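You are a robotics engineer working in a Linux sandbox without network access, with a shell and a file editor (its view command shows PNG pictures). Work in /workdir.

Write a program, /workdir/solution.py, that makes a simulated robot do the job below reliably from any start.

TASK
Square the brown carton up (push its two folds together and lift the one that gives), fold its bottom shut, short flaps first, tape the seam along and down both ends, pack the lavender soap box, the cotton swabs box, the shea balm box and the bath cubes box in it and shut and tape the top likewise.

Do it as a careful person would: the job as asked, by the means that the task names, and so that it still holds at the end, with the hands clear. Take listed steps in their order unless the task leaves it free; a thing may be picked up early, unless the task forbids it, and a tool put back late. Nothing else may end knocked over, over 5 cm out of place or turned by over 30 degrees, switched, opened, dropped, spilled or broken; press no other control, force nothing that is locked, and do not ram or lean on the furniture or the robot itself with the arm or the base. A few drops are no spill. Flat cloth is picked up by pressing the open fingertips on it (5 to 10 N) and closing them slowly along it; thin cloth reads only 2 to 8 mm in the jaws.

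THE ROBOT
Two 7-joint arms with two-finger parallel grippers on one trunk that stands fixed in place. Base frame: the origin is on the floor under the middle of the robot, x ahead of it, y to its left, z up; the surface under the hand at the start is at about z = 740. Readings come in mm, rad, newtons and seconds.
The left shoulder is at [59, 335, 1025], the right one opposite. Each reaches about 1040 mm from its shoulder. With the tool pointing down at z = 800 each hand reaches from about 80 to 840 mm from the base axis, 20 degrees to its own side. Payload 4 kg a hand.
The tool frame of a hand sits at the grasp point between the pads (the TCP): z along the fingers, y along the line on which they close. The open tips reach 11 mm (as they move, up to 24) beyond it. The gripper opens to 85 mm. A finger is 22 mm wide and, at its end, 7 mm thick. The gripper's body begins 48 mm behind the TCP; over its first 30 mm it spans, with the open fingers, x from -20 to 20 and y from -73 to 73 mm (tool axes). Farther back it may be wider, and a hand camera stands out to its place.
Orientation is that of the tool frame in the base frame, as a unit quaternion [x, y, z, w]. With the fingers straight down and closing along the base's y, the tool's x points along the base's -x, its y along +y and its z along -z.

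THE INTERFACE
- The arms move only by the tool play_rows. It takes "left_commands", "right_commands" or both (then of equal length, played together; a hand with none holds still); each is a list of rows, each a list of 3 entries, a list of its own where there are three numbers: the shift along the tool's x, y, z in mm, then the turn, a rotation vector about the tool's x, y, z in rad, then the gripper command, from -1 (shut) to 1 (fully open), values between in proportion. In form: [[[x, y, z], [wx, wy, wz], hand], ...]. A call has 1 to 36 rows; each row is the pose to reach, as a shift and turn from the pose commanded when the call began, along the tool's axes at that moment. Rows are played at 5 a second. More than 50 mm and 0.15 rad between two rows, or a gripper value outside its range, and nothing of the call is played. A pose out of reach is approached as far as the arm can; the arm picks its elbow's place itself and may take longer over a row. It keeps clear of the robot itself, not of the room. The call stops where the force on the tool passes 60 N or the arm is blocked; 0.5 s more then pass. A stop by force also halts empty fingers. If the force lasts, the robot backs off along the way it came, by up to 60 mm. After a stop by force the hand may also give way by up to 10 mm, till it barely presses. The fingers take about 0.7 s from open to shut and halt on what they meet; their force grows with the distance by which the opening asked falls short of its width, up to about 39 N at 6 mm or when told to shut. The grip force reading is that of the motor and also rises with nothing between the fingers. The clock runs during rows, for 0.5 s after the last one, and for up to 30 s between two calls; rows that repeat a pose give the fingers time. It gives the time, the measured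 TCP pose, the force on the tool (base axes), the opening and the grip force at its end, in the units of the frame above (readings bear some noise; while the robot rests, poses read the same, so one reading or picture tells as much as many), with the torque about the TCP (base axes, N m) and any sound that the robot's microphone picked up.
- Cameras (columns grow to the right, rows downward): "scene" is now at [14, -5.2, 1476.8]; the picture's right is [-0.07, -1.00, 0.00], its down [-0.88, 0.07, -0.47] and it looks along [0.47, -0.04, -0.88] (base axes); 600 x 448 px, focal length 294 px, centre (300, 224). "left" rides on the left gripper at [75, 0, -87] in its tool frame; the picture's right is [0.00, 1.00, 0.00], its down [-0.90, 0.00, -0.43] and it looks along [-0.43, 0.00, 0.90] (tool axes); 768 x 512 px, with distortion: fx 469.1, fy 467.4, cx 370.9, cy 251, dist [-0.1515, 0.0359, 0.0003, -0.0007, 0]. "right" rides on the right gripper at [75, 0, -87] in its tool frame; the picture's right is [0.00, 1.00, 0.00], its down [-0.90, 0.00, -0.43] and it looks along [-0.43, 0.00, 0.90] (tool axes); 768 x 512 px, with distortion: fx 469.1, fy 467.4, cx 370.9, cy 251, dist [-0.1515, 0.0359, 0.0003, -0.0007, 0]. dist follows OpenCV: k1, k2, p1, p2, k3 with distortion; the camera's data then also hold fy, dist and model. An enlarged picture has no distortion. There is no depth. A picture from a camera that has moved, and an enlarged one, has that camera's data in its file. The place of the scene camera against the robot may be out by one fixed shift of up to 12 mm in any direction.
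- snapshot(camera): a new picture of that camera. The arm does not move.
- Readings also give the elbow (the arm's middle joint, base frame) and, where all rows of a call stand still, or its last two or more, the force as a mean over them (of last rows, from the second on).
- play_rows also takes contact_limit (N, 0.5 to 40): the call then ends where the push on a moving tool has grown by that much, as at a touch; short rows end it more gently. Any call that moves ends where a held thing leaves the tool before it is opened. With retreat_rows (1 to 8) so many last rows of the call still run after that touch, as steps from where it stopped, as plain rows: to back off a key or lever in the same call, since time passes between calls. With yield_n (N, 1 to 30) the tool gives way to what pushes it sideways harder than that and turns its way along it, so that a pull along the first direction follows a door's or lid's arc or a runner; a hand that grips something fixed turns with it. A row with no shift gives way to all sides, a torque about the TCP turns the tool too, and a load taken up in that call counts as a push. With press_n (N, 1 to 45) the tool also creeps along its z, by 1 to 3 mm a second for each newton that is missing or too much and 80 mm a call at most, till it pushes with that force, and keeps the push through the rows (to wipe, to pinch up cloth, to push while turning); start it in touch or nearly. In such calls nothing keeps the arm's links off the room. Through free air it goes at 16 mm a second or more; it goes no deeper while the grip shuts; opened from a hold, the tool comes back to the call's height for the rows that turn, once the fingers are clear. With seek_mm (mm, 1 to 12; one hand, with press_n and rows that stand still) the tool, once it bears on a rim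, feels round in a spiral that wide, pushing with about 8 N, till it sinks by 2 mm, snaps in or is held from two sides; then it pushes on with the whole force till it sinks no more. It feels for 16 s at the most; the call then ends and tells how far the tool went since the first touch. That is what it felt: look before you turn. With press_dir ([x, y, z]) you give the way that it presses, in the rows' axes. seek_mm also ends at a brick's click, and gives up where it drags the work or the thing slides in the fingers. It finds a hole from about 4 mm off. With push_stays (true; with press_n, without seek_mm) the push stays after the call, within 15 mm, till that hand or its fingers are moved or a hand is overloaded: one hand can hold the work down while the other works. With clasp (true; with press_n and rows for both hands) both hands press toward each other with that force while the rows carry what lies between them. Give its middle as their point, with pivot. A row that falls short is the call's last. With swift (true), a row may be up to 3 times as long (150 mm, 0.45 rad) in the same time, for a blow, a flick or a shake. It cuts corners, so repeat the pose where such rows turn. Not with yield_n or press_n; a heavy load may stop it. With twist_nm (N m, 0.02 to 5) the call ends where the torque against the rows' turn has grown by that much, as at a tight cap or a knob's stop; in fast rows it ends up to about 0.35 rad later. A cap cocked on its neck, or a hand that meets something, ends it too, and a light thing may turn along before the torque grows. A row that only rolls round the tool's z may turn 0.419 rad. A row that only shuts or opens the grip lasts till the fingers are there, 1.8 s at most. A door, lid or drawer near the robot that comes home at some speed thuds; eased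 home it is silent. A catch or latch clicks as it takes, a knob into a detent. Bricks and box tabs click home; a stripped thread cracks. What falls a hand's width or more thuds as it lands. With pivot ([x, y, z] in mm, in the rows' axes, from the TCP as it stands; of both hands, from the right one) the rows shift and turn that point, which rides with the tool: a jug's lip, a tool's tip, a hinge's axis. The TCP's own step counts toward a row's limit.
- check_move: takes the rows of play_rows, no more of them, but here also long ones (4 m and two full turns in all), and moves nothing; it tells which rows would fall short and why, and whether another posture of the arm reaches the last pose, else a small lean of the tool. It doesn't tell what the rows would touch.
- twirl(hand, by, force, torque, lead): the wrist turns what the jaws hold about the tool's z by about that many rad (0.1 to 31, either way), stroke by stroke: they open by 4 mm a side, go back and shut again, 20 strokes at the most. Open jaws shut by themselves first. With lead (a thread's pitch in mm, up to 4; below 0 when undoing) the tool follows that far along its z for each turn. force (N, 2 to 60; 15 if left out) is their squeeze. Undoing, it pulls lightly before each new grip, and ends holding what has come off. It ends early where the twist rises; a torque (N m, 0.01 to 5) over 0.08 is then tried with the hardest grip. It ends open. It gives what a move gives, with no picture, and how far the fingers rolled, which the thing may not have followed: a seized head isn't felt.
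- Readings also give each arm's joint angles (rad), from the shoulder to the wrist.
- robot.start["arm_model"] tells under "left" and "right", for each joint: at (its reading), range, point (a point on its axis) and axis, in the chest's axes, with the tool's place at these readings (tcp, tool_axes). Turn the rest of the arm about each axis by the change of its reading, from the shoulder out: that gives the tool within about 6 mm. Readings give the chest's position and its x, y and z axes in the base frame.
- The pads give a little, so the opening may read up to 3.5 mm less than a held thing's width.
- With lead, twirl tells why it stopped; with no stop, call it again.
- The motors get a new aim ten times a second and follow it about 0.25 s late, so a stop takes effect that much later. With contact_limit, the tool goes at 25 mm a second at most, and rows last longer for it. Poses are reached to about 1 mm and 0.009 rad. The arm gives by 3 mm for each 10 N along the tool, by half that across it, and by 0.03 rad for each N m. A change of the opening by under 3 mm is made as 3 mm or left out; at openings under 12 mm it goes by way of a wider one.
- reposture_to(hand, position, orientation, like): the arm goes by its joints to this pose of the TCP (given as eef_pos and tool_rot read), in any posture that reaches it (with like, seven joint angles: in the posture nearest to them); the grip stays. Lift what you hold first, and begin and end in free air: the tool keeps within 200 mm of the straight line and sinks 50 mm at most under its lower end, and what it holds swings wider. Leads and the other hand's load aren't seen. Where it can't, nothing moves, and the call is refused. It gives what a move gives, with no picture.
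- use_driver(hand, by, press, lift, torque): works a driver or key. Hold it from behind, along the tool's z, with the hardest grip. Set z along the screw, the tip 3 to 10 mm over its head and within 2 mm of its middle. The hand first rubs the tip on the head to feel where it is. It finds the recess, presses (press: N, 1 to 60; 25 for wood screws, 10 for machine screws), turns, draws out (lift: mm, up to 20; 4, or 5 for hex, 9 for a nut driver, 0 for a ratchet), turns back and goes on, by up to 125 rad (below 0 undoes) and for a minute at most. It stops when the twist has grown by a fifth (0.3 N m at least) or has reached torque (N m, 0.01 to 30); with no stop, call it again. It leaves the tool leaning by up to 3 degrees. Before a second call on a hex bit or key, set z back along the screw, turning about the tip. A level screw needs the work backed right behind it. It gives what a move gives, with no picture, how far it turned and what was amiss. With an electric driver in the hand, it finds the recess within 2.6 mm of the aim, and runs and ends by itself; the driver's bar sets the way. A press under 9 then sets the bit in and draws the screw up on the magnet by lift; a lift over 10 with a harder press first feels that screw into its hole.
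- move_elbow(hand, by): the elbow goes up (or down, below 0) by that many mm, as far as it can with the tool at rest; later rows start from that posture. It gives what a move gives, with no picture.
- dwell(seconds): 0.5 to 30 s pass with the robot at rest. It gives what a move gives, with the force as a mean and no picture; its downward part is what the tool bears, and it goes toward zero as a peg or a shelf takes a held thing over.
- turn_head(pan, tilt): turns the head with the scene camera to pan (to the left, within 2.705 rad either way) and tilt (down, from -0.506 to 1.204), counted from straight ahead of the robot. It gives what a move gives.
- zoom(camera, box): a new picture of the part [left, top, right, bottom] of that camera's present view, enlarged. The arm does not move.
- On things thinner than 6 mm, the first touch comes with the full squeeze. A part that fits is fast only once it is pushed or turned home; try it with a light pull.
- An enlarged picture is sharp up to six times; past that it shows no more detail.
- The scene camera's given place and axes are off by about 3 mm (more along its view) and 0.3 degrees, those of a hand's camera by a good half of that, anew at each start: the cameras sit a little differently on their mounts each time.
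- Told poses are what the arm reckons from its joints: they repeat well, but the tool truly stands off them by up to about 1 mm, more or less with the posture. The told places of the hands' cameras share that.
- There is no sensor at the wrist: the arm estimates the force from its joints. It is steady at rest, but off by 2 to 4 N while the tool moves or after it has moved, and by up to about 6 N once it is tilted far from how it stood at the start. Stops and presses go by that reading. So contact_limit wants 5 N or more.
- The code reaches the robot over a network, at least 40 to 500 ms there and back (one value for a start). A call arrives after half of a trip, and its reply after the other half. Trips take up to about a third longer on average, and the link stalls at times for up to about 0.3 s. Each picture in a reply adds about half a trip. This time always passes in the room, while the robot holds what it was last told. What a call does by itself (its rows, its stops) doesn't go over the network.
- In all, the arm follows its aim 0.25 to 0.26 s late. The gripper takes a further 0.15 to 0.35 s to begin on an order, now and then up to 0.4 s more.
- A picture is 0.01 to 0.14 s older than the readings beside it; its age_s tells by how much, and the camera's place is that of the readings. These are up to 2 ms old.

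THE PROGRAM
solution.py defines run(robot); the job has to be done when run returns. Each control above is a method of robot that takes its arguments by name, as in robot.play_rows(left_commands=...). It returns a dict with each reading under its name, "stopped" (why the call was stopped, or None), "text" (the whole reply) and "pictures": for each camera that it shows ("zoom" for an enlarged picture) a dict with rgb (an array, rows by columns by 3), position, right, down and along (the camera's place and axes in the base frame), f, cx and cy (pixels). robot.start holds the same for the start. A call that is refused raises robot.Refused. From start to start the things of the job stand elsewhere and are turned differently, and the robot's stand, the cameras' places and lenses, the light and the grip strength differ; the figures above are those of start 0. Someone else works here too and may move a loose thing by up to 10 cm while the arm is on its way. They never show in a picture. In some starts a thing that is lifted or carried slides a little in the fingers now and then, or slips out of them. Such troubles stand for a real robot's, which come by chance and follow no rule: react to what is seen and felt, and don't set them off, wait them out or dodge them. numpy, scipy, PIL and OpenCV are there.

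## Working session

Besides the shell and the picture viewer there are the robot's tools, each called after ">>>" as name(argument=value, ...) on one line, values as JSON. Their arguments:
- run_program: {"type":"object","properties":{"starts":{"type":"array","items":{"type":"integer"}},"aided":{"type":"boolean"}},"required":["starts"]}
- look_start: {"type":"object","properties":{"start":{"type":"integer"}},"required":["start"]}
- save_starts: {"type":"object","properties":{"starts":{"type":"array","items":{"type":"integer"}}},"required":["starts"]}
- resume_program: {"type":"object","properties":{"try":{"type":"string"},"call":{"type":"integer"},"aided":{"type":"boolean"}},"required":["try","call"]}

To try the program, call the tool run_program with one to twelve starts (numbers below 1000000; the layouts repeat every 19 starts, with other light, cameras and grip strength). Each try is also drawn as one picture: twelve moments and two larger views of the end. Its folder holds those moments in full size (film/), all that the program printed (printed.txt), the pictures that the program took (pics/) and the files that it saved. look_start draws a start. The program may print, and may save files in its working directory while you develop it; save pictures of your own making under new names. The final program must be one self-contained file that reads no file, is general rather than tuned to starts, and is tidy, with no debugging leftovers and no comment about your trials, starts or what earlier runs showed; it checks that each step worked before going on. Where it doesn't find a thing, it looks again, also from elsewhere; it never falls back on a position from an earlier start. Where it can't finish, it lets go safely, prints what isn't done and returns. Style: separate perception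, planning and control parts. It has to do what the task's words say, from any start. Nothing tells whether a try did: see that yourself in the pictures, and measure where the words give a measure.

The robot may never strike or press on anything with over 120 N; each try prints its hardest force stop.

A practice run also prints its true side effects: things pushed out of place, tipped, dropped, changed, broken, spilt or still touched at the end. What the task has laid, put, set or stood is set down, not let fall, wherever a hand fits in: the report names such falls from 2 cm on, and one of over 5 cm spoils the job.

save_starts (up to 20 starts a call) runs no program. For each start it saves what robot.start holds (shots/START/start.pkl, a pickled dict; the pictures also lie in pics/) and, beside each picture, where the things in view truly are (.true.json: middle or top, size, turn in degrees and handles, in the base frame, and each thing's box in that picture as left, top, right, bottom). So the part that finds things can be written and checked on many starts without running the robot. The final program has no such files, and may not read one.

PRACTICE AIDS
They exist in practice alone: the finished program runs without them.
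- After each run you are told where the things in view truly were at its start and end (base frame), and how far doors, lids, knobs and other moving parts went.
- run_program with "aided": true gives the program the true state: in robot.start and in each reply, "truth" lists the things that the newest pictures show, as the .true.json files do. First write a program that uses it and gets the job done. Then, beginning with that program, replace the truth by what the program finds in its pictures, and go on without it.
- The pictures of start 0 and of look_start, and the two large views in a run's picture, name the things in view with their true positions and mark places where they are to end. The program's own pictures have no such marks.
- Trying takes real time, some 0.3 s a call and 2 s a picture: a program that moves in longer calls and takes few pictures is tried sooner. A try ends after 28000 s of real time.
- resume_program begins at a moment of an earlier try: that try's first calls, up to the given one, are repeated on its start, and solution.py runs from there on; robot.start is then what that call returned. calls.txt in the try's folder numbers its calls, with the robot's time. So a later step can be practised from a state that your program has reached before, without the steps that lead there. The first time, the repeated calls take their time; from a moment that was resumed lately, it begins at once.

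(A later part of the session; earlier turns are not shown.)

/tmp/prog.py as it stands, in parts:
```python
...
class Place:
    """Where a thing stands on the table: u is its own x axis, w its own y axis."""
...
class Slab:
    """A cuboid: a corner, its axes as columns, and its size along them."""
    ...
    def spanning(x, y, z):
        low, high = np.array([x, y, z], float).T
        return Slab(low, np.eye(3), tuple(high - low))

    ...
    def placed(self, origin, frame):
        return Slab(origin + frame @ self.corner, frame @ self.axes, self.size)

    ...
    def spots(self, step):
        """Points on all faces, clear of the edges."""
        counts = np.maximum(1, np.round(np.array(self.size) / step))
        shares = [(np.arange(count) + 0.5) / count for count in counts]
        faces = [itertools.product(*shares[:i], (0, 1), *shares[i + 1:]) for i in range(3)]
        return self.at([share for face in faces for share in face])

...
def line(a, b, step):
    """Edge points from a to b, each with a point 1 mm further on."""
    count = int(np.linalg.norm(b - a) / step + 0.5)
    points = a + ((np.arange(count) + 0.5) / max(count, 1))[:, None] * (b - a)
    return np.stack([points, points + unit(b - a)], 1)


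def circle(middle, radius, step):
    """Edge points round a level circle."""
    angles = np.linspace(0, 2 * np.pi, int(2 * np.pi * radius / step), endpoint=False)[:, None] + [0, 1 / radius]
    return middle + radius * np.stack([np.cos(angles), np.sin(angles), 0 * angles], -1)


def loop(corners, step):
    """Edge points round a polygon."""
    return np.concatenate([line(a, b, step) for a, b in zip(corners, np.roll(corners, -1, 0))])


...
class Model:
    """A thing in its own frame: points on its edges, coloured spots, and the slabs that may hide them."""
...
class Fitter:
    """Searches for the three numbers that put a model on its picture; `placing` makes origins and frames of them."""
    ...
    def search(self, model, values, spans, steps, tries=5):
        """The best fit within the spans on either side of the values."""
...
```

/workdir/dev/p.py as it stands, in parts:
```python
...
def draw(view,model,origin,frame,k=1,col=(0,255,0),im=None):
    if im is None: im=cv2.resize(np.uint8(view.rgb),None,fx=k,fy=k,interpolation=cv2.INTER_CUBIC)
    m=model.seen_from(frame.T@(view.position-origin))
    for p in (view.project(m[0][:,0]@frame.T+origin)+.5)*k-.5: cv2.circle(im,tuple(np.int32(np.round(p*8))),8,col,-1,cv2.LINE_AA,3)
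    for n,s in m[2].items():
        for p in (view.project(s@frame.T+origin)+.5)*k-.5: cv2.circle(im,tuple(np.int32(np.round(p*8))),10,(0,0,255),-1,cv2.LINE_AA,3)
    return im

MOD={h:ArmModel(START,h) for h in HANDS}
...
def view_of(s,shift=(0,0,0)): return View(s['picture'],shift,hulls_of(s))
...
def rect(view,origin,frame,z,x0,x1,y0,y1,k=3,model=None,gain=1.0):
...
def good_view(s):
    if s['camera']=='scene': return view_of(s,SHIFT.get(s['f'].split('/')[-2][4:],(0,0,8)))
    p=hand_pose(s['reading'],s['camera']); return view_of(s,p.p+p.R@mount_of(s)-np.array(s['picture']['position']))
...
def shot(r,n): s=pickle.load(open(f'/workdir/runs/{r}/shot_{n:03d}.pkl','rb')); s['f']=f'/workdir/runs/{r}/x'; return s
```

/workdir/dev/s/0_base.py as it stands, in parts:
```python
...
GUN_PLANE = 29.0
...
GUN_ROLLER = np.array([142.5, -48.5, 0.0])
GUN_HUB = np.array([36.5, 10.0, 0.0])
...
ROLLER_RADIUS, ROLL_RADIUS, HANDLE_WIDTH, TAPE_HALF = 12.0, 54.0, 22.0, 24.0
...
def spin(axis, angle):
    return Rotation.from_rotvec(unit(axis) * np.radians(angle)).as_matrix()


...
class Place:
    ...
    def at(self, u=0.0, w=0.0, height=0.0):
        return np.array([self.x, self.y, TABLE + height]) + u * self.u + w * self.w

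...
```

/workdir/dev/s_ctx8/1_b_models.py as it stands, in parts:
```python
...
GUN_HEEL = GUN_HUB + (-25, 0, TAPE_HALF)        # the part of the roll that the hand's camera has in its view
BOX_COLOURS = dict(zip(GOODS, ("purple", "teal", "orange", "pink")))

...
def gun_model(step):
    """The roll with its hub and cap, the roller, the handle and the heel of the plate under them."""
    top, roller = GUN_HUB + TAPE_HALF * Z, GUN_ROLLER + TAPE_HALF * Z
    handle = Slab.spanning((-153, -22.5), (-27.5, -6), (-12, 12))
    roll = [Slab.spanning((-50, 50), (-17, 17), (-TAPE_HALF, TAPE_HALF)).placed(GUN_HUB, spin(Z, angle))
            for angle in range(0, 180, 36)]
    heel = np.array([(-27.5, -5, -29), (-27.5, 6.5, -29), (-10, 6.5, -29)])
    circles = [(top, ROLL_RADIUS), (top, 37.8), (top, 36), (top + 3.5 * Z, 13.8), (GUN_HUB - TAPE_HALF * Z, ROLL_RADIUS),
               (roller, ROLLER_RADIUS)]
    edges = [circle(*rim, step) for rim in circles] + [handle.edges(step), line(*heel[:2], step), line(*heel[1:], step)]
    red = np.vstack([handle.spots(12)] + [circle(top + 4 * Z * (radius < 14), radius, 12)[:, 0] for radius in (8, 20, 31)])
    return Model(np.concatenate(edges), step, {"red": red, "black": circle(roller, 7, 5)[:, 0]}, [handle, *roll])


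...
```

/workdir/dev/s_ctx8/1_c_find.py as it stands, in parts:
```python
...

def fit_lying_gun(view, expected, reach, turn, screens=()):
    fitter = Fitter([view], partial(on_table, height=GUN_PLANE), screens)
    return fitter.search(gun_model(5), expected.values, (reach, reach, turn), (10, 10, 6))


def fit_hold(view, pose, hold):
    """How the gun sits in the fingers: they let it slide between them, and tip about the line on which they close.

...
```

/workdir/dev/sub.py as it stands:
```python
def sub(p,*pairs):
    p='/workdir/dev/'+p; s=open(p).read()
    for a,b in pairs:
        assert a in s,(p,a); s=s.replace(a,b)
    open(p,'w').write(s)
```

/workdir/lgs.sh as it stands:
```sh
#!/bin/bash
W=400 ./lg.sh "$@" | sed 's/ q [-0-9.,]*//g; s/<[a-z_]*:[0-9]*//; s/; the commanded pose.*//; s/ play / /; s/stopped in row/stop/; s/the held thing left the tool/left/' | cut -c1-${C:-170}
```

```bash
cd /workdir
cp -r dev/s dev/s_ctx9; cat dev/s/0_base.py; sed -n '68,165p' dev/s/2_plan.py
```

```text
"""Square a flat carton up, shut and tape its bottom, pack four boxes, shut and tape its top.

The file has five parts: geometry, perception, planning, control and the job itself.
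Lengths are in mm and angles in degrees unless a name says otherwise; places are in the base frame.
"""
import itertools
import re
from contextlib import suppress
from dataclasses import dataclass, replace
from functools import lru_cache, partial

import cv2
import numpy as np
from scipy.spatial import distance
from scipy.spatial.transform import Rotation

# ======================================================================================
# Geometry
# ======================================================================================

X, Y, Z = np.eye(3)
TABLE = 740.0
HANDS = ("left", "right")

# The carton. Heights count from the table it stands on.
BOARD = 3.5
HALF_LONG, HALF_SHORT = 110.0, 75.0             # from the middle to the hinges
OUT_LONG, OUT_SHORT = HALF_LONG + BOARD, HALF_SHORT + BOARD
WALL, FLAP = 101.0, 76.0
SHORT_DROP = 4.0                                # the short flaps are hinged this much lower
RIM_INVERTED = FLAP + WALL                      # the upper hinges while it stands on its top flaps
RIM_UPRIGHT = BOARD + WALL                      # and while it stands on its taped bottom
FLOOR = 2 * BOARD
FLAT_LEFT, FLAT_RIGHT = -HALF_LONG, HALF_LONG + 2 * HALF_SHORT
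FLAT_HALF = WALL / 2 + FLAP

# The tape gun in its own frame: x to the nose, z up as it lies, origin in its middle plane.
GUN_PLANE = 29.0
GUN_GRIP = np.array([-45.0, -16.5, 5.0])
GUN_ROLLER = np.array([142.5, -48.5, 0.0])
GUN_HUB = np.array([36.5, 10.0, 0.0])
GUN_BUTT = np.array([-150.0, -16.5, 0.0])
ROLLER_RADIUS, ROLL_RADIUS, HANDLE_WIDTH, TAPE_HALF = 12.0, 54.0, 22.0, 24.0

# The goods: width, length and height.
GOODS = {
    "lavender soap box": (56.0, 85.0, 34.0),
    "cotton swabs box": (50.0, 80.0, 40.0),
    "shea balm box": (48.0, 48.0, 40.0),
    "bath cubes box": (42.0, 90.0, 36.0),
}
TRAY_FLOOR = 4.0

# The hand.
FULL_GAP = 85.0
PAD_HALF, PAD_THICK = 11.0, 6.5
ARM_RADIUS = 48.0
HAND_CAMERA = np.array([75.0, 0.0, -87.0])


class Trouble(Exception):
    """A step did not work."""


def unit(v):
    v = np.asarray(v, float)
    return v / np.linalg.norm(v)


def sin(angle):
    return np.sin(np.radians(angle))


def cos(angle):
    return np.cos(np.radians(angle))


def ramp(x, start, end):
    """0 at start, 1 at end, and level beyond them."""
    return float(np.clip((x - start) / (end - start), 0, 1))


def wrap(angle, period=360.0):
    return (angle + period / 2) % period - period / 2


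def spin(axis, angle):
    return Rotation.from_rotvec(unit(axis) * np.radians(angle)).as_matrix()


def spin_between(a, b):
    """The least rotation that takes one unit vector to another."""
    normal = np.cross(a, b)
    if np.linalg.norm(normal) < 1e-9:
        return np.eye(3)
    return spin(normal, np.degrees(np.arctan2(np.linalg.norm(normal), a @ b)))


def line_distance(points, a, b):
    share = np.clip(np.sum((points - a) * (b - a), -1) / np.sum((b - a) ** 2, -1), 0, 1)
    return np.linalg.norm(points - a - share[..., None] * (b - a), axis=-1)


def axes(z, x):
    """The rotation whose third column is z and whose first is nearest to x."""
    z = unit(z)
    x = unit(x - z * (x @ z))
    return np.column_stack([x, np.cross(z, x), z])


def leaning(out, tilt, camera):
    """A hand that points down, its wrist leaning toward `out`, with its camera toward `camera`."""
    return spin(np.cross(Z, out), tilt) @ axes(-Z, camera)


def tip_length(gap):
    """How far the fingertips reach beyond the TCP at this opening."""
    return 11 + 13.5 * np.sqrt(max(0.0, 1 - (gap / FULL_GAP) ** 2))


@dataclass(frozen=True)
class Place:
    """Where a thing stands on the table: u is its own x axis, w its own y axis."""
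    x: float
    y: float
    yaw: float

    @property
    def u(self):
        return np.array([cos(self.yaw), sin(self.yaw), 0.0])

    @property
    def w(self):
        return np.cross(Z, self.u)

    @property
    def frame(self):
        return np.column_stack([self.u, self.w, Z])

    @property
    def values(self):
        return np.array([self.x, self.y, self.yaw])

    def at(self, u=0.0, w=0.0, height=0.0):
        return np.array([self.x, self.y, TABLE + height]) + u * self.u + w * self.w

    def local(self, points):
        """The u and w of points (x, y)."""
        return (points[..., :2] - (self.x, self.y)) @ self.frame[:2, :2]

    def spread(self, points):
        """The x and y of points (u, w)."""
        return (self.x, self.y) + points @ self.frame[:2, :2].T

    def outside(self, points, u0, u1, w0, w1):
        """How far points (x, y) are outside a rectangle; below zero inside it."""
        beyond = np.maximum((u0, w0) - self.local(points), self.local(points) - (u1, w1))
        return np.linalg.norm(np.maximum(beyond, 0), axis=-1) + np.minimum(beyond.max(-1), 0)

    def shifted(self, u=0.0, w=0.0, turn=0.0):
        return Place(*self.at(u, w)[:2], self.yaw + turn)

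    def toward(self, other, share):
        return Place(self.x + share * (other.x - self.x), self.y + share * (other.y - self.y),
                     self.yaw + share * wrap(other.yaw - self.yaw))

    def distance(self, other):
        return float(np.hypot(self.x - other.x, self.y - other.y))

    def near(self, other, reach, angle):
        return self.distance(other) <= reach and abs(wrap(self.yaw - other.yaw)) <= angle


@dataclass(frozen=True)
class Shape:
    """How the carton is folded. Its Place is under its middle, or as a tube under the middle of its lowest wall."""
    stand: str                          # "tube", "inverted", "lying" or "upright"
    wall: float = 90.0                  # the angle between the end walls and the long walls
    flaps: tuple = (0.0, 0.0, 0.0)      # how far the near long, the far long and the short flaps on top are folded in

    @property
    def rim(self):
        return RIM_INVERTED if self.stand == "inverted" else RIM_UPRIGHT

    def folded(self):
        return Shape(self.stand, flaps=(45.0, 45.0, 87.0))

    def shut(self):
        return Shape(self.stand, flaps=(90.0, 90.0, 90.0))

    def variants(self, step):
        """The shapes in which one of the angles that only springiness sets is a step more or less."""
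        near, far, short = self.flaps
        if self.stand == "tube" or self.stand == "inverted" and not any(self.flaps):
            return [replace(self, wall=self.wall + change) for change in (-step, step) if 8 < self.wall + change < 96]
        return [replace(self, flaps=flaps) for change in (-step, step)
                for flaps, angle in (((near + change, far, short), near), ((near, far + change, short), far))
                if 0 < angle < 90 and 0 < angle + change < 90]

    def folding_stages(self):
        return [Shape(self.stand, flaps=flaps) for flaps in ((0, 0, 0), (0, 0, 45), (45, 0, 87), (45, 45, 87))]


FLAT, TUBE = Shape("tube", 2.0), Shape("tube", 86.0)
HALF_OPEN = [Shape("tube", angle) for angle in (16.0, 32.0, 50.0, 68.0)]
INVERTED, LYING, UPRIGHT = Shape("inverted"), Shape("lying"), Shape("upright")


@dataclass(frozen=True)
class Box:
    """One of the goods as it stands: size is along its u, along its w and upward; base is its height over the table."""
    name: str
    place: Place
    size: tuple
    base: float

    @property
    def top(self):
        return self.base + self.size[2]

    def turned(self, quarters):
        """The same box with its axes counted from another side."""
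        width, length, height = self.size
        size = (length, width, height) if quarters % 2 else self.size
        return replace(self, place=self.place.shifted(turn=90 * quarters), size=size)

    def clearance(self, points):
        return self.place.outside(points, -self.size[0] / 2, self.size[0] / 2, -self.size[1] / 2, self.size[1] / 2)

    def within(self, carton):
        return carton.outside(self.place.at(), -HALF_LONG, HALF_LONG, -HALF_SHORT, HALF_SHORT) < 0


@dataclass(frozen=True, eq=False)
class Pose:
    """A TCP position, the tool's axes as columns, and the opening of the fingers."""
    p: np.ndarray
    R: np.ndarray
    gap: float

    @staticmethod
    def touching(point, R, gap, x=0.0, y=0.0):
        """The pose that puts the spot (x, y) of the fingertips' end plane on the point."""
        return Pose(point - R @ np.array([x, y, tip_length(gap)]), R, gap)

    def moved(self, shift):
        return replace(self, p=self.p + shift)

    def opened(self, gap):
        return replace(self, gap=gap)

    def level(self, z):
        return self.moved((z - self.p[2]) * Z)

    def turn_to(self, other):
        """The rotation vector to another pose, in this one's axes (rad)."""
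        return Rotation.from_matrix(self.R.T @ other.R).as_rotvec()

    def toward(self, other, share):
        turn = Rotation.from_rotvec(share * self.turn_to(other)).as_matrix()
        return Pose(self.p + share * (other.p - self.p), self.R @ turn, other.gap)


class ArmModel:
    """The kinematics of one arm, from the model that the robot tells."""

    def __init__(self, start, hand):
        told = start["arm_model"][hand]
        origin, chest = np.array(start["chest position"]), np.array(start["chest axes"]).T
        self.side = 1 if hand == "left" else -1
        self.zero = np.array(told["at"])
        self.low, self.high = np.array(told["range"]).T
        self.points = np.array(told["point"]) @ chest.T + origin
        self.joint_axes = np.array([unit(a) for a in told["axis"]]) @ chest.T
        self.tcp = chest @ np.array(told["tcp"]) + origin
        self.tool = Rotation.from_matrix(chest @ np.array(told["tool_axes"]).T).as_matrix()
        self.shoulder, elbow, wrist = self.points[[1, 3, 5]]
        self.upper, self.fore = np.linalg.norm(elbow - self.shoulder), np.linalg.norm(wrist - elbow)
        self.hand = np.linalg.norm(self.tcp - wrist)

    def forward(self, q):
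        """The TCP, the tool's axes, and a point and the axis of each joint."""
        R, t, points, joint_axes = np.eye(3), np.zeros(3), [], []
        turns = Rotation.from_rotvec(self.joint_axes * (q - self.zero)[:, None]).as_matrix()
        for point, axis, turn in zip(self.points, self.joint_axes, turns):
            points.append(R @ point + t)
            joint_axes.append(R @ axis)
            t, R = t + R @ (point - turn @ point), R @ turn
        return R @ self.tcp + t, R @ self.tool, np.array(points), np.array(joint_axes)

    def follow(self, q, pose, limited=True):
        """The joints after the least motion from q toward the pose, and whether they get there."""
        for _ in range(20):
            p, R, points, joint_axes = self.forward(q)
            error = np.r_[(pose.p - p) / 300, Rotation.from_matrix(pose.R @ R.T).as_rotvec()]
            if np.linalg.norm(error) < 1e-3:
                return q, True
            J = np.vstack([np.cross(joint_axes, p - points).T / 300, joint_axes.T])
            dq = J.T @ np.linalg.solve(J @ J.T + 1e-3 * np.eye(6), error)
            q = q + dq * min(1.0, 0.4 / np.abs(dq).max())
            if limited:
                q = np.clip(q, self.low, self.high)
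        return q, False

    def elbows(self, wrists, swivels):
        """The elbow for each wrist point and each swivel from straight up toward the arm's own side."""
        line = wrists - self.shoulder
        span = np.linalg.norm(line, axis=-1, keepdims=True)
        line = line / span
        span = np.clip(span, abs(self.upper - self.fore) + 1, self.upper + self.fore - 1)
        up = Z - line * line[..., 2:]
        up /= np.linalg.norm(up, axis=-1, keepdims=True)
        out = self.side * np.cross(up, line)
        along = (self.upper ** 2 + span ** 2 - self.fore ** 2) / (2 * span)
        radius = np.sqrt(self.upper ** 2 - along ** 2)
        swing = cos(swivels)[:, None] * up[..., None, :] + sin(swivels)[:, None] * out[..., None, :]
        return (self.shoulder + along * line)[..., None, :] + radius[..., None] * swing

    def swivel(self, points):
        """The elbow's swivel, from the points of the joints."""
        up, out, down = self.elbows(points[5], np.array([0.0, 90.0, 180.0]))
        middle = (up + down) / 2
        return np.degrees(np.arctan2((points[3] - middle) @ (out - middle), (points[3] - middle) @ (up - middle)))

    def margin(self, q, avoid=()):
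        """How far a posture is from the joints' limits, a straight wrist, an awkward elbow and some balls (rad)."""
        points = self.forward(q)[2]
        limits = np.minimum(q - self.low, self.high - q) + 0.08 * (np.arange(7) == 3)
        elbow = min(q[1] - 0.1, np.radians(self.swivel(points) + 4), (points[3, 2] - TABLE - 170) / 150)
        room = [(line_distance(point, points[3], points[5]) - ARM_RADIUS - radius) / 150 for point, radius in avoid]
        return min(limits.min(), q[5] - 0.15, elbow, *room)

    def margins_along(self, q, poses, avoid=()):
        """The margin at each pose as the arm follows them from q; -1 from where it falls short."""
        result = np.full(len(poses), -1.0)
        for i, pose in enumerate(poses):
            q, reached = self.follow(q, pose)
            if not reached:
                break
            result[i] = self.margin(q, avoid)
        return result

    def usual(self, pose):
        """A posture for the pose with the elbow up and out and the wrist unwound."""
        q = np.array([-0.6, 0.55, -1.1, 1.5, 0.5, 1.4, 0.0])
        return self.follow(q, pose)[0]

    def swung(self, q, pose):
        """The postures that the elbow can swing to with the tool at rest, as (swivel, joints)."""
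        found = []
        for way in (1, -1):
            now = q
            for _ in range(24):
                p, _, points, joint_axes = self.forward(now)
                free = np.linalg.svd(np.vstack([np.cross(joint_axes, p - points).T / 300, joint_axes.T]))[2][-1]
                gain = self.swivel(self.forward(now + 0.01 * free)[2]) - self.swivel(points)
                now, reached = self.follow(now + 0.2 * way * np.sign(gain) * free, pose)
                swivel = self.swivel(self.forward(now)[2])
                if not reached or (swivel > 100 if way > 0 else swivel < 5):
                    break
                if swivel >= 5:
                    found.append((swivel, now))
        return found
def clasp_poses(middle, u, half, tilt, pitch=0.0):
    """Both hands against the end walls, leaning out by tilt and toward the robot by pitch."""
    up = cos(pitch) * Z - sin(pitch) * np.cross(Z, u)
    poses = []
    for out in (-u, u):
        R = axes(-sin(tilt) * out - cos(tilt) * up, -cos(tilt) * out + sin(tilt) * up)
        poses.append(Pose.touching(middle + half * out, R, FOLD_GAP, x=PAD_HALF))
    return tuple(poses)


def clasp_middle(carton, shape):
    """The place under the point about which the carton is tipped."""
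    return carton.shifted(HALF_SHORT * cos(shape.wall) * (shape.stand == "tube"), -12.0 * (shape.stand == "lying"))


def clasp_height(section, turned):
    """How high the clasped point is while the carton, turned by this angle, just touches the table."""
    return max(a * sin(turned) - b * cos(turned) for a, b in itertools.product(*section))


def pinch_pose(carton, rim, gap):
    """A hand astride the far long flap."""
    return Pose(carton.at(0, HALF_SHORT + BOARD / 2, rim + FLAP - 18), axes(-Z, -carton.u), gap)


def flap_point(hinge, out, angle, radius):
    """A point on the outer face of a flap that is folded in by this angle."""
    return hinge + radius * (cos(angle) * Z - sin(angle) * out) + BOARD * (cos(angle) * out + sin(angle) * Z)


def short_flap_poses(carton, rim, left_angle, right_angle, back=0.0):
    """The shut left hand behind its short flap, and the open right hand astride the other one."""
    u, height, tilt = carton.u, rim - SHORT_DROP, 20 + 25 * ramp(left_angle, 10, 45)
    hinge = carton.at(-HALF_LONG - back, HOLD_SIDE - 9, height)
    radius, edge = (56.0, -PAD_HALF) if left_angle <= 90 - tilt else (56.0 - 2 * PAD_HALF, PAD_HALF)
    R = spin(u, 12) @ leaning(-u, tilt, -u)
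    left = Pose.touching(flap_point(hinge, -u, left_angle, radius), R, 0.0, x=edge)
    hinge = carton.at(HALF_LONG + back, HOLD_SIDE, height)
    spot = flap_point(hinge, u, right_angle, 62.0 + 5.5 * ramp(right_angle, 60, 90))
    right = Pose.touching(spot - FULL_GAP / 2 * u, axes(-Z, carton.w), FULL_GAP)
    return left, right


def long_flap_pose(carton, rim, side, angle, press=0.0, lead=0.0):
    """The fingertips on the top edge of the long flap on this side; lead takes them toward its hinge.

    The camera is toward the far side for both hands, so the left hand leans more as it nears the right one.
    """
    out = side * carton.w
    tilt = 35.0 if side > 0 else 28 + 20 * ramp(angle, 0, 40)
    hinge, R = carton.at(0, side * HALF_SHORT, rim), leaning(out, tilt, carton.w)
    if angle <= 90 - tilt:
        spot, edge = flap_point(hinge, out, angle, FLAP), -lead
    else:
        spot, edge = flap_point(hinge, out, angle, FLAP - PAD_HALF - lead), PAD_HALF
    return Pose.touching(spot - press * Z, R, FULL_GAP / 2, x=side * edge)


def seam_hold_pose(carton, rim, press):
    """The left hand astride the seam, near the end that is taped last."""
    R = leaning(carton.u, 8, carton.u)
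    return Pose.touching(carton.at(62, 0, rim + BOARD - press), R, 72.0, x=PAD_HALF)


def side_hold_pose(carton, rim, press):
    """The left hand on the near long flap, out of the gun's way."""
    R = leaning(-carton.w, 43, carton.w)
    return Pose.touching(carton.at(0, -58, rim + BOARD - press), R, 72.0, x=-PAD_HALF)


@dataclass(frozen=True, eq=False)
class GunHold:
    """How the right hand holds the gun: the TCP and the tool's axes in the gun's frame."""
    p: np.ndarray
    R: np.ndarray

    @staticmethod
    def tilted(tilt):
        return GunHold(GUN_GRIP, leaning(-X, tilt, X))

    @property
    def tilt(self):
        return float(np.degrees(np.arcsin(self.R[0, 2])))

    def hand(self, origin, frame, gap=0.0):
        """The hand's pose for the gun at this origin with these axes."""
        return Pose(origin + frame @ self.p, frame @ self.R, gap)

    def gun(self, pose):
        """The gun's origin and axes for the hand at this pose."""
        frame = pose.R @ self.R.T
        return pose.p - frame @ self.p, frame

    def lying(self, gun, gap):
        return self.hand(gun.at(0, 0, GUN_PLANE), gun.frame, gap)

    def rolling(self, carton, rim, along, above, lean):
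        """The roller's middle in the seam's plane, with the gun leaning from upright toward the last end."""
```

```bash
cd /workdir/dev; export OMP_NUM_THREADS=1 OPENBLAS_NUM_THREADS=1; grep "align" ../runs/066_start190/log.txt | grep shift | tail -1 | cut -c1-300; ls ../runs/066_start190/shot_09* ../runs/066_start190/shot_1*; cat > t40.py <<'E'
exec(open('/workdir/dev/p.py').read())
import re
sh=np.array(re.findall(r'shift \[([^\]]*)\]',open('/workdir/runs/066_start190/log.txt').read())[-1].split(),float)
s=shot('066_start190',96); t=s['truth']['red tape gun']; print(t)
c=np.array(t['centre'],float); F=Place(0,0,t['yaw']).frame
ims=[]
for n in (96,97):
    s=shot('066_start190',n); v=view_of(s,sh) if s['camera']=='scene' else good_view(s)
    ims.append(rect(v,c,F,29,-170,180,-80,100,k=3))
cv2.imwrite('/tmp/m.png',np.vstack(ims)[...,::-1])
print(MOD['right'].low,MOD['right'].high)
E
python3 t40.py; grep "play lift\|play take_gun" ../runs/066_start208/log.txt | sed 's/ q [-0-9.,]*//g' | cut -c1-200 | head -8
```

```text
   > align (481 -100 -140.0) err [-0.2  0.5 -0.1] [e0.35 c0.00 n193 s30 [ 481.  -100.2 -140. ] 0.5s] [e0.43 c0.00 n220 s51 [-3.8 -0.2  5.2] 0.3s] shift [-1.2  4.2  7.2]
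../runs/066_start190/shot_095.pkl
../runs/066_start190/shot_096.pkl
../runs/066_start190/shot_097.pkl
../runs/066_start190/shot_099.pkl
../runs/066_start190/shot_103.pkl
../runs/066_start190/shot_104.pkl
../runs/066_start190/shot_105.pkl
../runs/066_start190/shot_107.pkl
../runs/066_start190/shot_111.pkl
../runs/066_start190/shot_112.pkl
../runs/066_start190/shot_113.pkl
../runs/066_start190/shot_115.pkl
../runs/066_start190/shot_119.pkl
../runs/066_start190/shot_120.pkl
../runs/066_start190/shot_121.pkl
../runs/066_start190/shot_123.pkl
../runs/066_start190/shot_127.pkl
{'name': 'red tape gun', 'centre': [480.0, -612.0, 767.0], 'size': [307.0, 125.0, 58.0], 'yaw': 52.0, 'tilt': 176, 'foot_top_z': [727.0, 808.0], 'handles': [[409.0, -675.0, 761.0]]}
[-3.1 -2.2 -3.1  0.  -3.1 -2.  -3.1] [3.1 2.2 3.1 2.5 3.1 2.  3.1]
19 56s play lift_fold:1849<square_up:1881 |l 498,63,876 e -0.3,0.1,-0.0 F -0,-1,0 |r 498,-352,880 e -0.1,-0.6,0.2 F -1,2,0
21 59s play lift_fold:1852<square_up:1881 |l 498,62,781 e -0.3,-0.2,-0.1 F -0,-0,1 |r 498,-352,785 e -0.5,0.1,0.3 F -1,1,1
22 60s play lift_fold:1853<square_up:1881 |l 498,62,761 e -0.1,-0.5,-0.1 F -0,1,0 |r 498,-352,764 e -0.4,0.2,0.2 F -1,1,1
23 65s play lift_fold:1854<square_up:1881 |l 500,52,761 e 2.1,18.9,-0.3 F -3,29,9 op 69.4/5 |r 499,-338,792 e 0.3,-17.4,1.7 F -2,-27,5
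24 68s play lift_fold:1855<square_up:1881 |l 498,54,758 e 0.0,0.0,0.0 F -1,4,2 |r 500,-325,831 e 0.0,0.0,0.0 F -0,-1,3 ## stopped in row 12 (left hand): the held thing left the tool; the commanded pos
25 72s play lift_fold:1855<square_up:1881 |l 498,55,759 e -0.1,2.2,-1.9 F -2,5,-2 |r 499,-302,862 e 0.2,-1.3,0.6 F -2,-4,1
26 80s play lift_fold:1860<square_up:1881 |l 498,58,764 e 0.3,1.2,-0.8 F -1,4,-1 |r 490,-182,915 e 0.1,1.0,3.8 F -3,-2,6
27 82s play lift_fold:1860<square_up:1881 |l 498,57,766 e 0.3,-1.0,-0.1 F -1,2,-1 |r 489,-151,915 e -0.5,1.4,3.3 F -4,0,5
```

View /tmp/m.png

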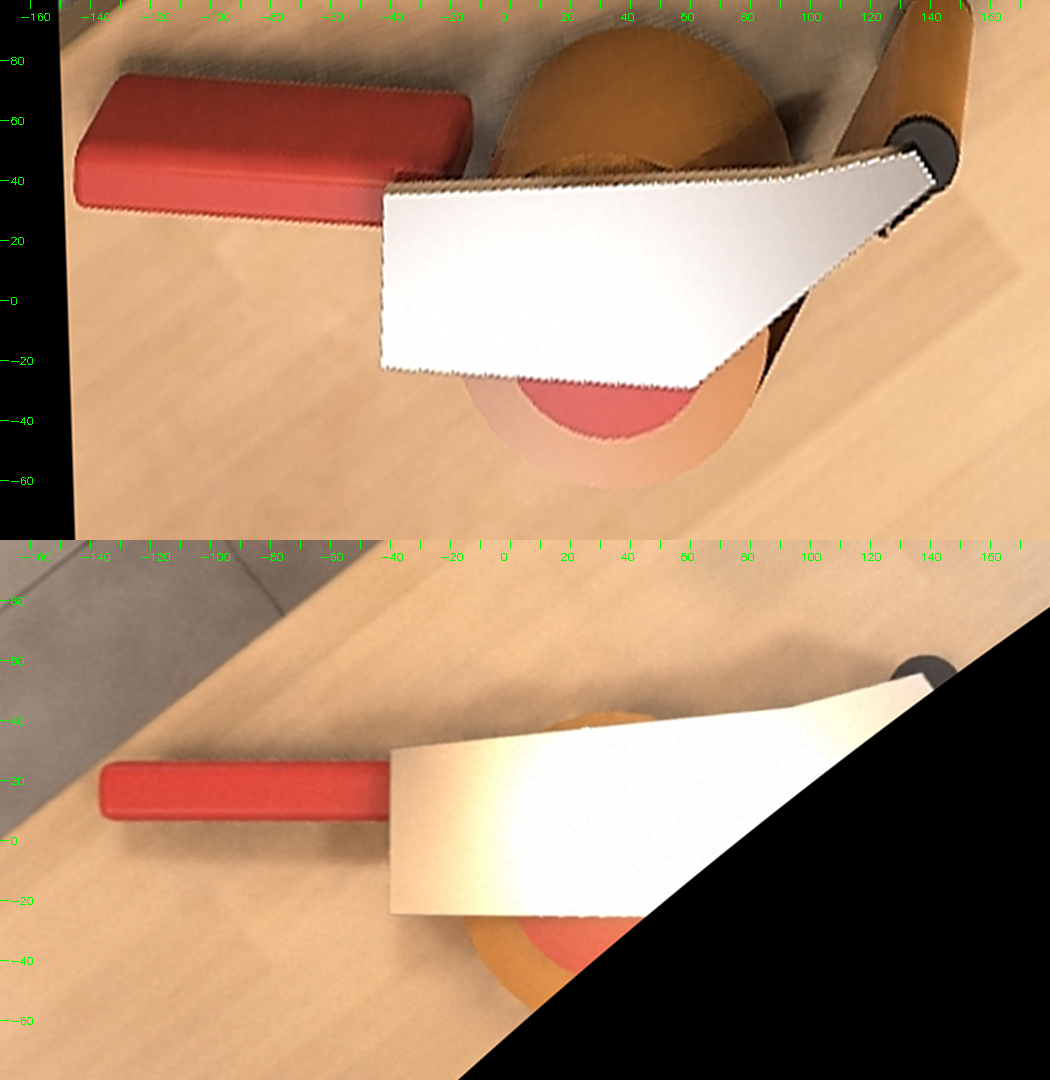

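```bash
cd /workdir/dev; export OMP_NUM_THREADS=1 OPENBLAS_NUM_THREADS=1; grep -h "play lift<\|take_gun" ../runs/066_start208/log.txt ../runs/066_start209/log.txt | sed 's/ q [-0-9.,]*//g' | grep "op " | cut -c1-160 | head -8
cat > e1.py <<'E'
exec(open('sub.py').read())
sub('s/0_base.py',
("""GUN_BUTT = np.array([-150.0, -16.5, 0.0])
""","""GUN_BUTT = np.array([-150.0, -16.5, 0.0])
GUN_NOSE = 154.5
"""))
sub('s/1_b_models.py',
("""BOX_COLOURS =""","""GUN_HANDLE = Slab.spanning((-153, -22.5), (-27.5, -6), (-12, 12))
GUN_ROLL = [Slab.spanning((-50, 50), (-17, 17), (-TAPE_HALF, TAPE_HALF)).placed(GUN_HUB, spin(Z, angle))
            for angle in range(0, 180, 36)]
BOX_COLOURS ="""),
("""    handle = Slab.spanning((-153, -22.5), (-27.5, -6), (-12, 12))
    roll = [Slab.spanning((-50, 50), (-17, 17), (-TAPE_HALF, TAPE_HALF)).placed(GUN_HUB, spin(Z, angle))
            for angle in range(0, 180, 36)]
""",""),
("[handle.edges(step), line(*heel[:2], step)","[GUN_HANDLE.edges(step), line(*heel[:2], step)"),
("np.vstack([handle.spots(12)] +","np.vstack([GUN_HANDLE.spots(12)] +"),
("""[:, 0]}, [handle, *roll])
""","""[:, 0]}, [GUN_HANDLE, *GUN_ROLL])


@lru_cache
def overturned_gun_model(step):
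    \"\"\"The gun with its plate uppermost, as it rests on its cap and its butt.\"\"\"
    frame, sunk = spin(Y, -4) @ spin(X, 180), -2 * Z
    plate = np.array([(x, y, -29) for x, y in ((-41, 24), (-41, -30), (95, -44), (137, -55), (143, -45), (62, 26))])
    cover = [Slab.spanning(x, y, (-28.5, -26.5)) for x, y in (((-41, 62), (-34, 24)), ((62, 95), (-42, 2)))]
    top, roller = GUN_HUB - TAPE_HALF * Z, GUN_ROLLER - TAPE_HALF * Z
    circles = [(top, ROLL_RADIUS), (top, 36), (GUN_HUB + TAPE_HALF * Z, ROLL_RADIUS), (roller, ROLLER_RADIUS)]
    edges = np.concatenate([circle(*rim, step) for rim in circles] + [GUN_HANDLE.edges(step), loop(plate, step)])
    red = np.vstack([GUN_HANDLE.spots(12), circle(top, 28, 6)[:, 0]])
    return Model(sunk + edges @ frame.T, step, {"red": sunk + red @ frame.T},
                 [slab.placed(sunk, frame) for slab in (GUN_HANDLE, *GUN_ROLL, *cover)])
"""),
("""def fit_lying_gun(view, expected, reach, turn, screens=()):
    fitter = Fitter([view], partial(on_table, height=GUN_PLANE), screens)
    return fitter.search(gun_model(5), expected.values, (reach, reach, turn), (10, 10, 6))
""","""def fit_lying_gun(view, expected, reach, turn, screens=()):
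    \"\"\"The best fit of the gun on either of its sides, and whether it is overturned.\"\"\"
    fitter = Fitter([view], partial(on_table, height=GUN_PLANE), screens)
    usual, overturned = (fitter.search(model(5), expected.values, (reach, reach, turn), (10, 10, 6))
                         for model in (gun_model, overturned_gun_model))
    return (overturned, True) if overturned.score > usual.score else (usual, False)
"""))
E
python3 e1.py
cat > t41.py <<'E'
exec(open('/workdir/dev/p.py').read())
import re
def both(v,exp,reach,turn):
    f=Fitter([v],partial(on_table,height=GUN_PLANE))
    return [f.search(m(5),exp.values,(reach,reach,turn),(10,10,6)) for m in (gun_model,overturned_gun_model)]
sh=np.array([-1.2,4.2,7.2]); ims=[]
for n,reach,turn in ((96,110,50),(97,200,90),(99,400,180),(104,110,50),(105,200,90),(107,400,180)):
    s=shot('066_start190',n); v=view_of(s,sh) if s['camera']=='scene' else good_view(s)
    t0=time.time(); fs=both(v,Place(546,-559,-2),reach,turn)
    print(n,[(f.values,round(f.edges,2),round(f.colour,2),round(f.seen),round(f.score)) for f in fs],round(time.time()-t0,1))
    if n<98: p=fs[1].place; ims.append(cv2.resize(draw(v,overturned_gun_model(5),p.at(0,0,GUN_PLANE),p.frame),(700,500)))
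cv2.imwrite('/tmp/m.png',np.hstack(ims)[...,::-1])
E
python3 t41.py
```

```text
92 232s play take_gun:2048<tape:2184 |r 403,-456,774 e -0.2,0.2,-0.1 F -3,1,1 op 21.8/43 T -0.03,-0.23,-0.13
93 235s play take_gun:2049<tape:2184 |r 402,-455,974 e -1.1,0.7,0.2 F -2,2,-3 op 21.8/44 T -0.18,0.02,0.01
313 699s play take_gun:2048<tape:2184 |r 404,-456,774 e 0.6,0.0,0.0 F -1,0,-0 op 21.8/44 T -0.11,-0.16,-0.14
314 703s play take_gun:2049<tape:2184 |r 404,-456,974 e 0.7,-0.4,0.0 F -1,1,-3 op 21.8/44 T -0.20,0.18,0.09
90 227s play take_gun:2048<tape:2184 |r 500,-574,774 e -0.6,0.1,-0.5 F -1,1,2 op 21.8/33 T -0.16,0.02,0.14
91 230s play take_gun:2049<tape:2184 |r 500,-574,974 e -0.7,-0.2,-0.4 F 0,-1,-5 op 21.8/33 T 0.13,0.44,0.06
303 689s play take_gun:2048<tape:2184 |r 499,-574,774 e -0.5,0.8,-0.5 F 1,0,-0 op 21.8/33 T 0.11,0.20,0.10
304 691s play take_gun:2049<tape:2184 |r 499,-574,974 e -0.3,0.5,0.1 F -0,-1,-7 op 21.8/32 T 0.12,0.24,-0.02Traceback (most recent call last):
  File "/workdir/dev/e1.py", line 7, in <module>
    sub('s/1_b_models.py',
    ~~~^^^^^^^^^^^^^^^^^^^
    ("""BOX_COLOURS =""","""GUN_HANDLE = Slab.spanning((-153, -22.5), (-27.5, -6), (-12, 12))
    ^^^^^^^^^^^^^^^^^^^^^^^^^^^^^^^^^^^^^^^^^^^^^^^^^^^^^^^^^^^^^^^^^^^^^^^^^^^^^^^^^^^^^^^^^
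    ...<34 lines>...
        return (overturned, True) if overturned.score > usual.score else (usual, False)
        ^^^^^^^^^^^^^^^^^^^^^^^^^^^^^^^^^^^^^^^^^^^^^^^^^^^^^^^^^^^^^^^^^^^^^^^^^^^^^^^
    """))
    ^^^^^
  File "<string>", line 4, in sub
AssertionError: ('/workdir/dev/s/1_b_models.py', 'def fit_lying_gun(view, expected, reach, turn, screens=()):\n    fitter = Fitter([view], partial(on_table, height=GUN_PLANE), screens)\n    return fitter.search(gun_model(5), expected.values, (reach, reach, turn), (10, 10, 6))\n')
Traceback (most recent call last):
  File "/workdir/dev/t41.py", line 9, in <module>
    t0=time.time(); fs=both(v,Place(546,-559,-2),reach,turn)
                       ~~~~^^^^^^^^^^^^^^^^^^^^^^^^^^^^^^^^^
  File "/workdir/dev/t41.py", line 5, in both
    return [f.search(m(5),exp.values,(reach,reach,turn),(10,10,6)) for m in (gun_model,overturned_gun_model)]
                                                                                       ^^^^^^^^^^^^^^^^^^^^
NameError: name 'overturned_gun_model' is not defined
```

View /tmp/m.png

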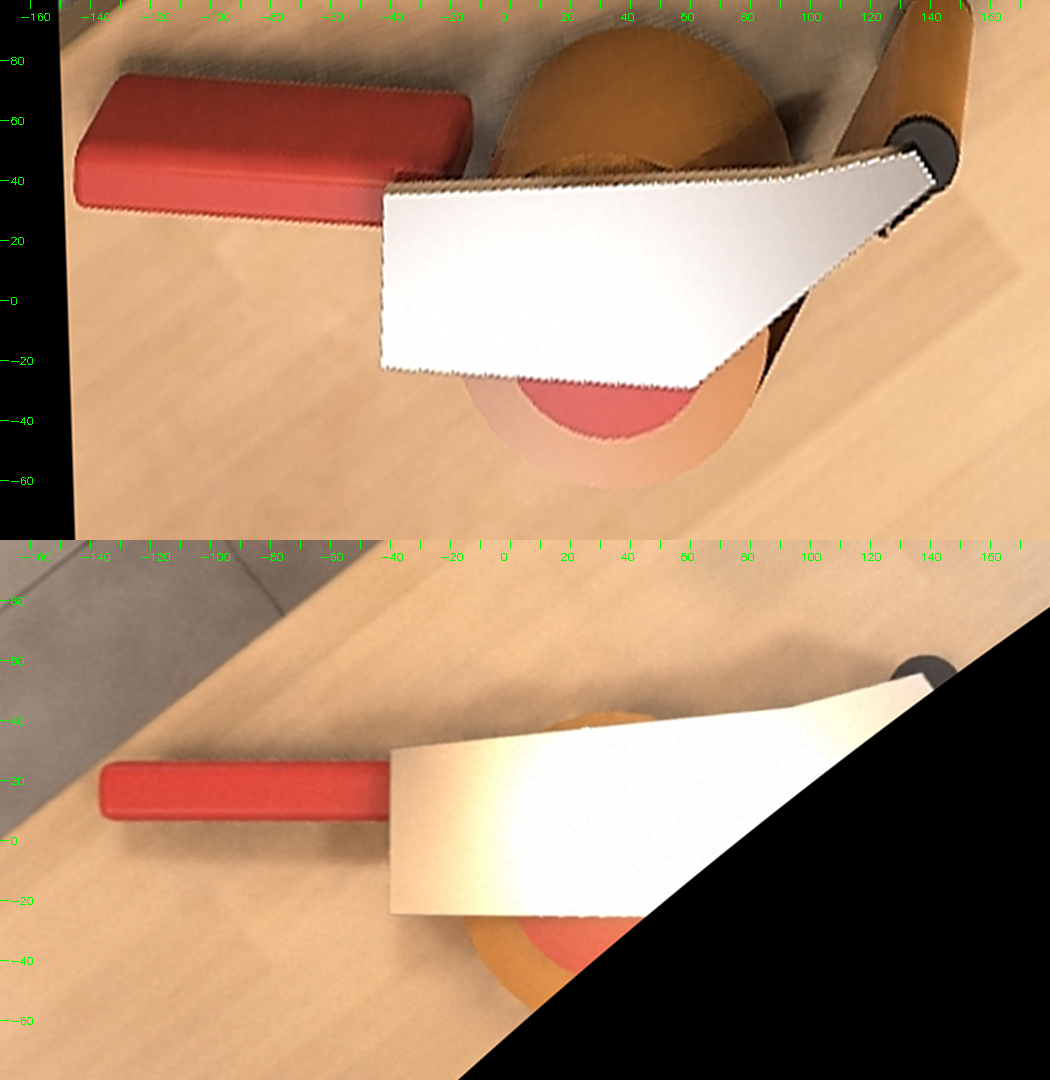

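```bash
cd /workdir/dev; export OMP_NUM_THREADS=1 OPENBLAS_NUM_THREADS=1; cp s_ctx9/*.py s/; python3 - <<'E'
t=open('e1.py').read()
t=t.replace('''"""),
("""def fit_lying_gun(view''','''"""))
sub('s/1_c_find.py',
("""def fit_lying_gun(view''')
open('e1.py','w').write(t)
E
python3 e1.py && python3 t41.py
```

```text
96 [(array([ 437. , -608.5,   48.4]), np.float64(0.16), np.float64(0.51), 228, -7), (array([ 478.2, -614.2,   53.2]), np.float64(0.35), np.float64(0.85), 252, 60)] 0.7
97 [(array([ 596.5, -498.5,   54.2]), np.float64(0.22), np.float64(0.51), 15, 1), (array([ 481.5, -611.2,   52.8]), np.float64(0.44), np.float64(0.75), 127, 41)] 3.0
99 [(array([ 338.8, -955.2,   -6.6]), np.float64(0.36), np.float64(0.0), 15, 3), (array([ 478.8, -613.8,   53.4]), np.float64(0.39), np.float64(0.76), 251, 64)] 16.6
104 [(array([ 438. , -609.8,   47.8]), np.float64(0.14), np.float64(0.5), 220, -12), (array([ 478.8, -614.5,   53.1]), np.float64(0.33), np.float64(0.84), 242, 51)] 0.7
105 [(array([ 598.5, -500.5,   53.1]), np.float64(0.23), np.float64(0.51), 15, 1), (array([ 481.8, -611. ,   52.8]), np.float64(0.44), np.float64(0.72), 127, 40)] 3.1
107 [(array([ 156. , -537.5,  -50.9]), np.float64(0.39), np.float64(0.0), 15, 3), (array([ 478.2, -613. ,   53.2]), np.float64(0.41), np.float64(0.74), 252, 68)] 14.7
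```

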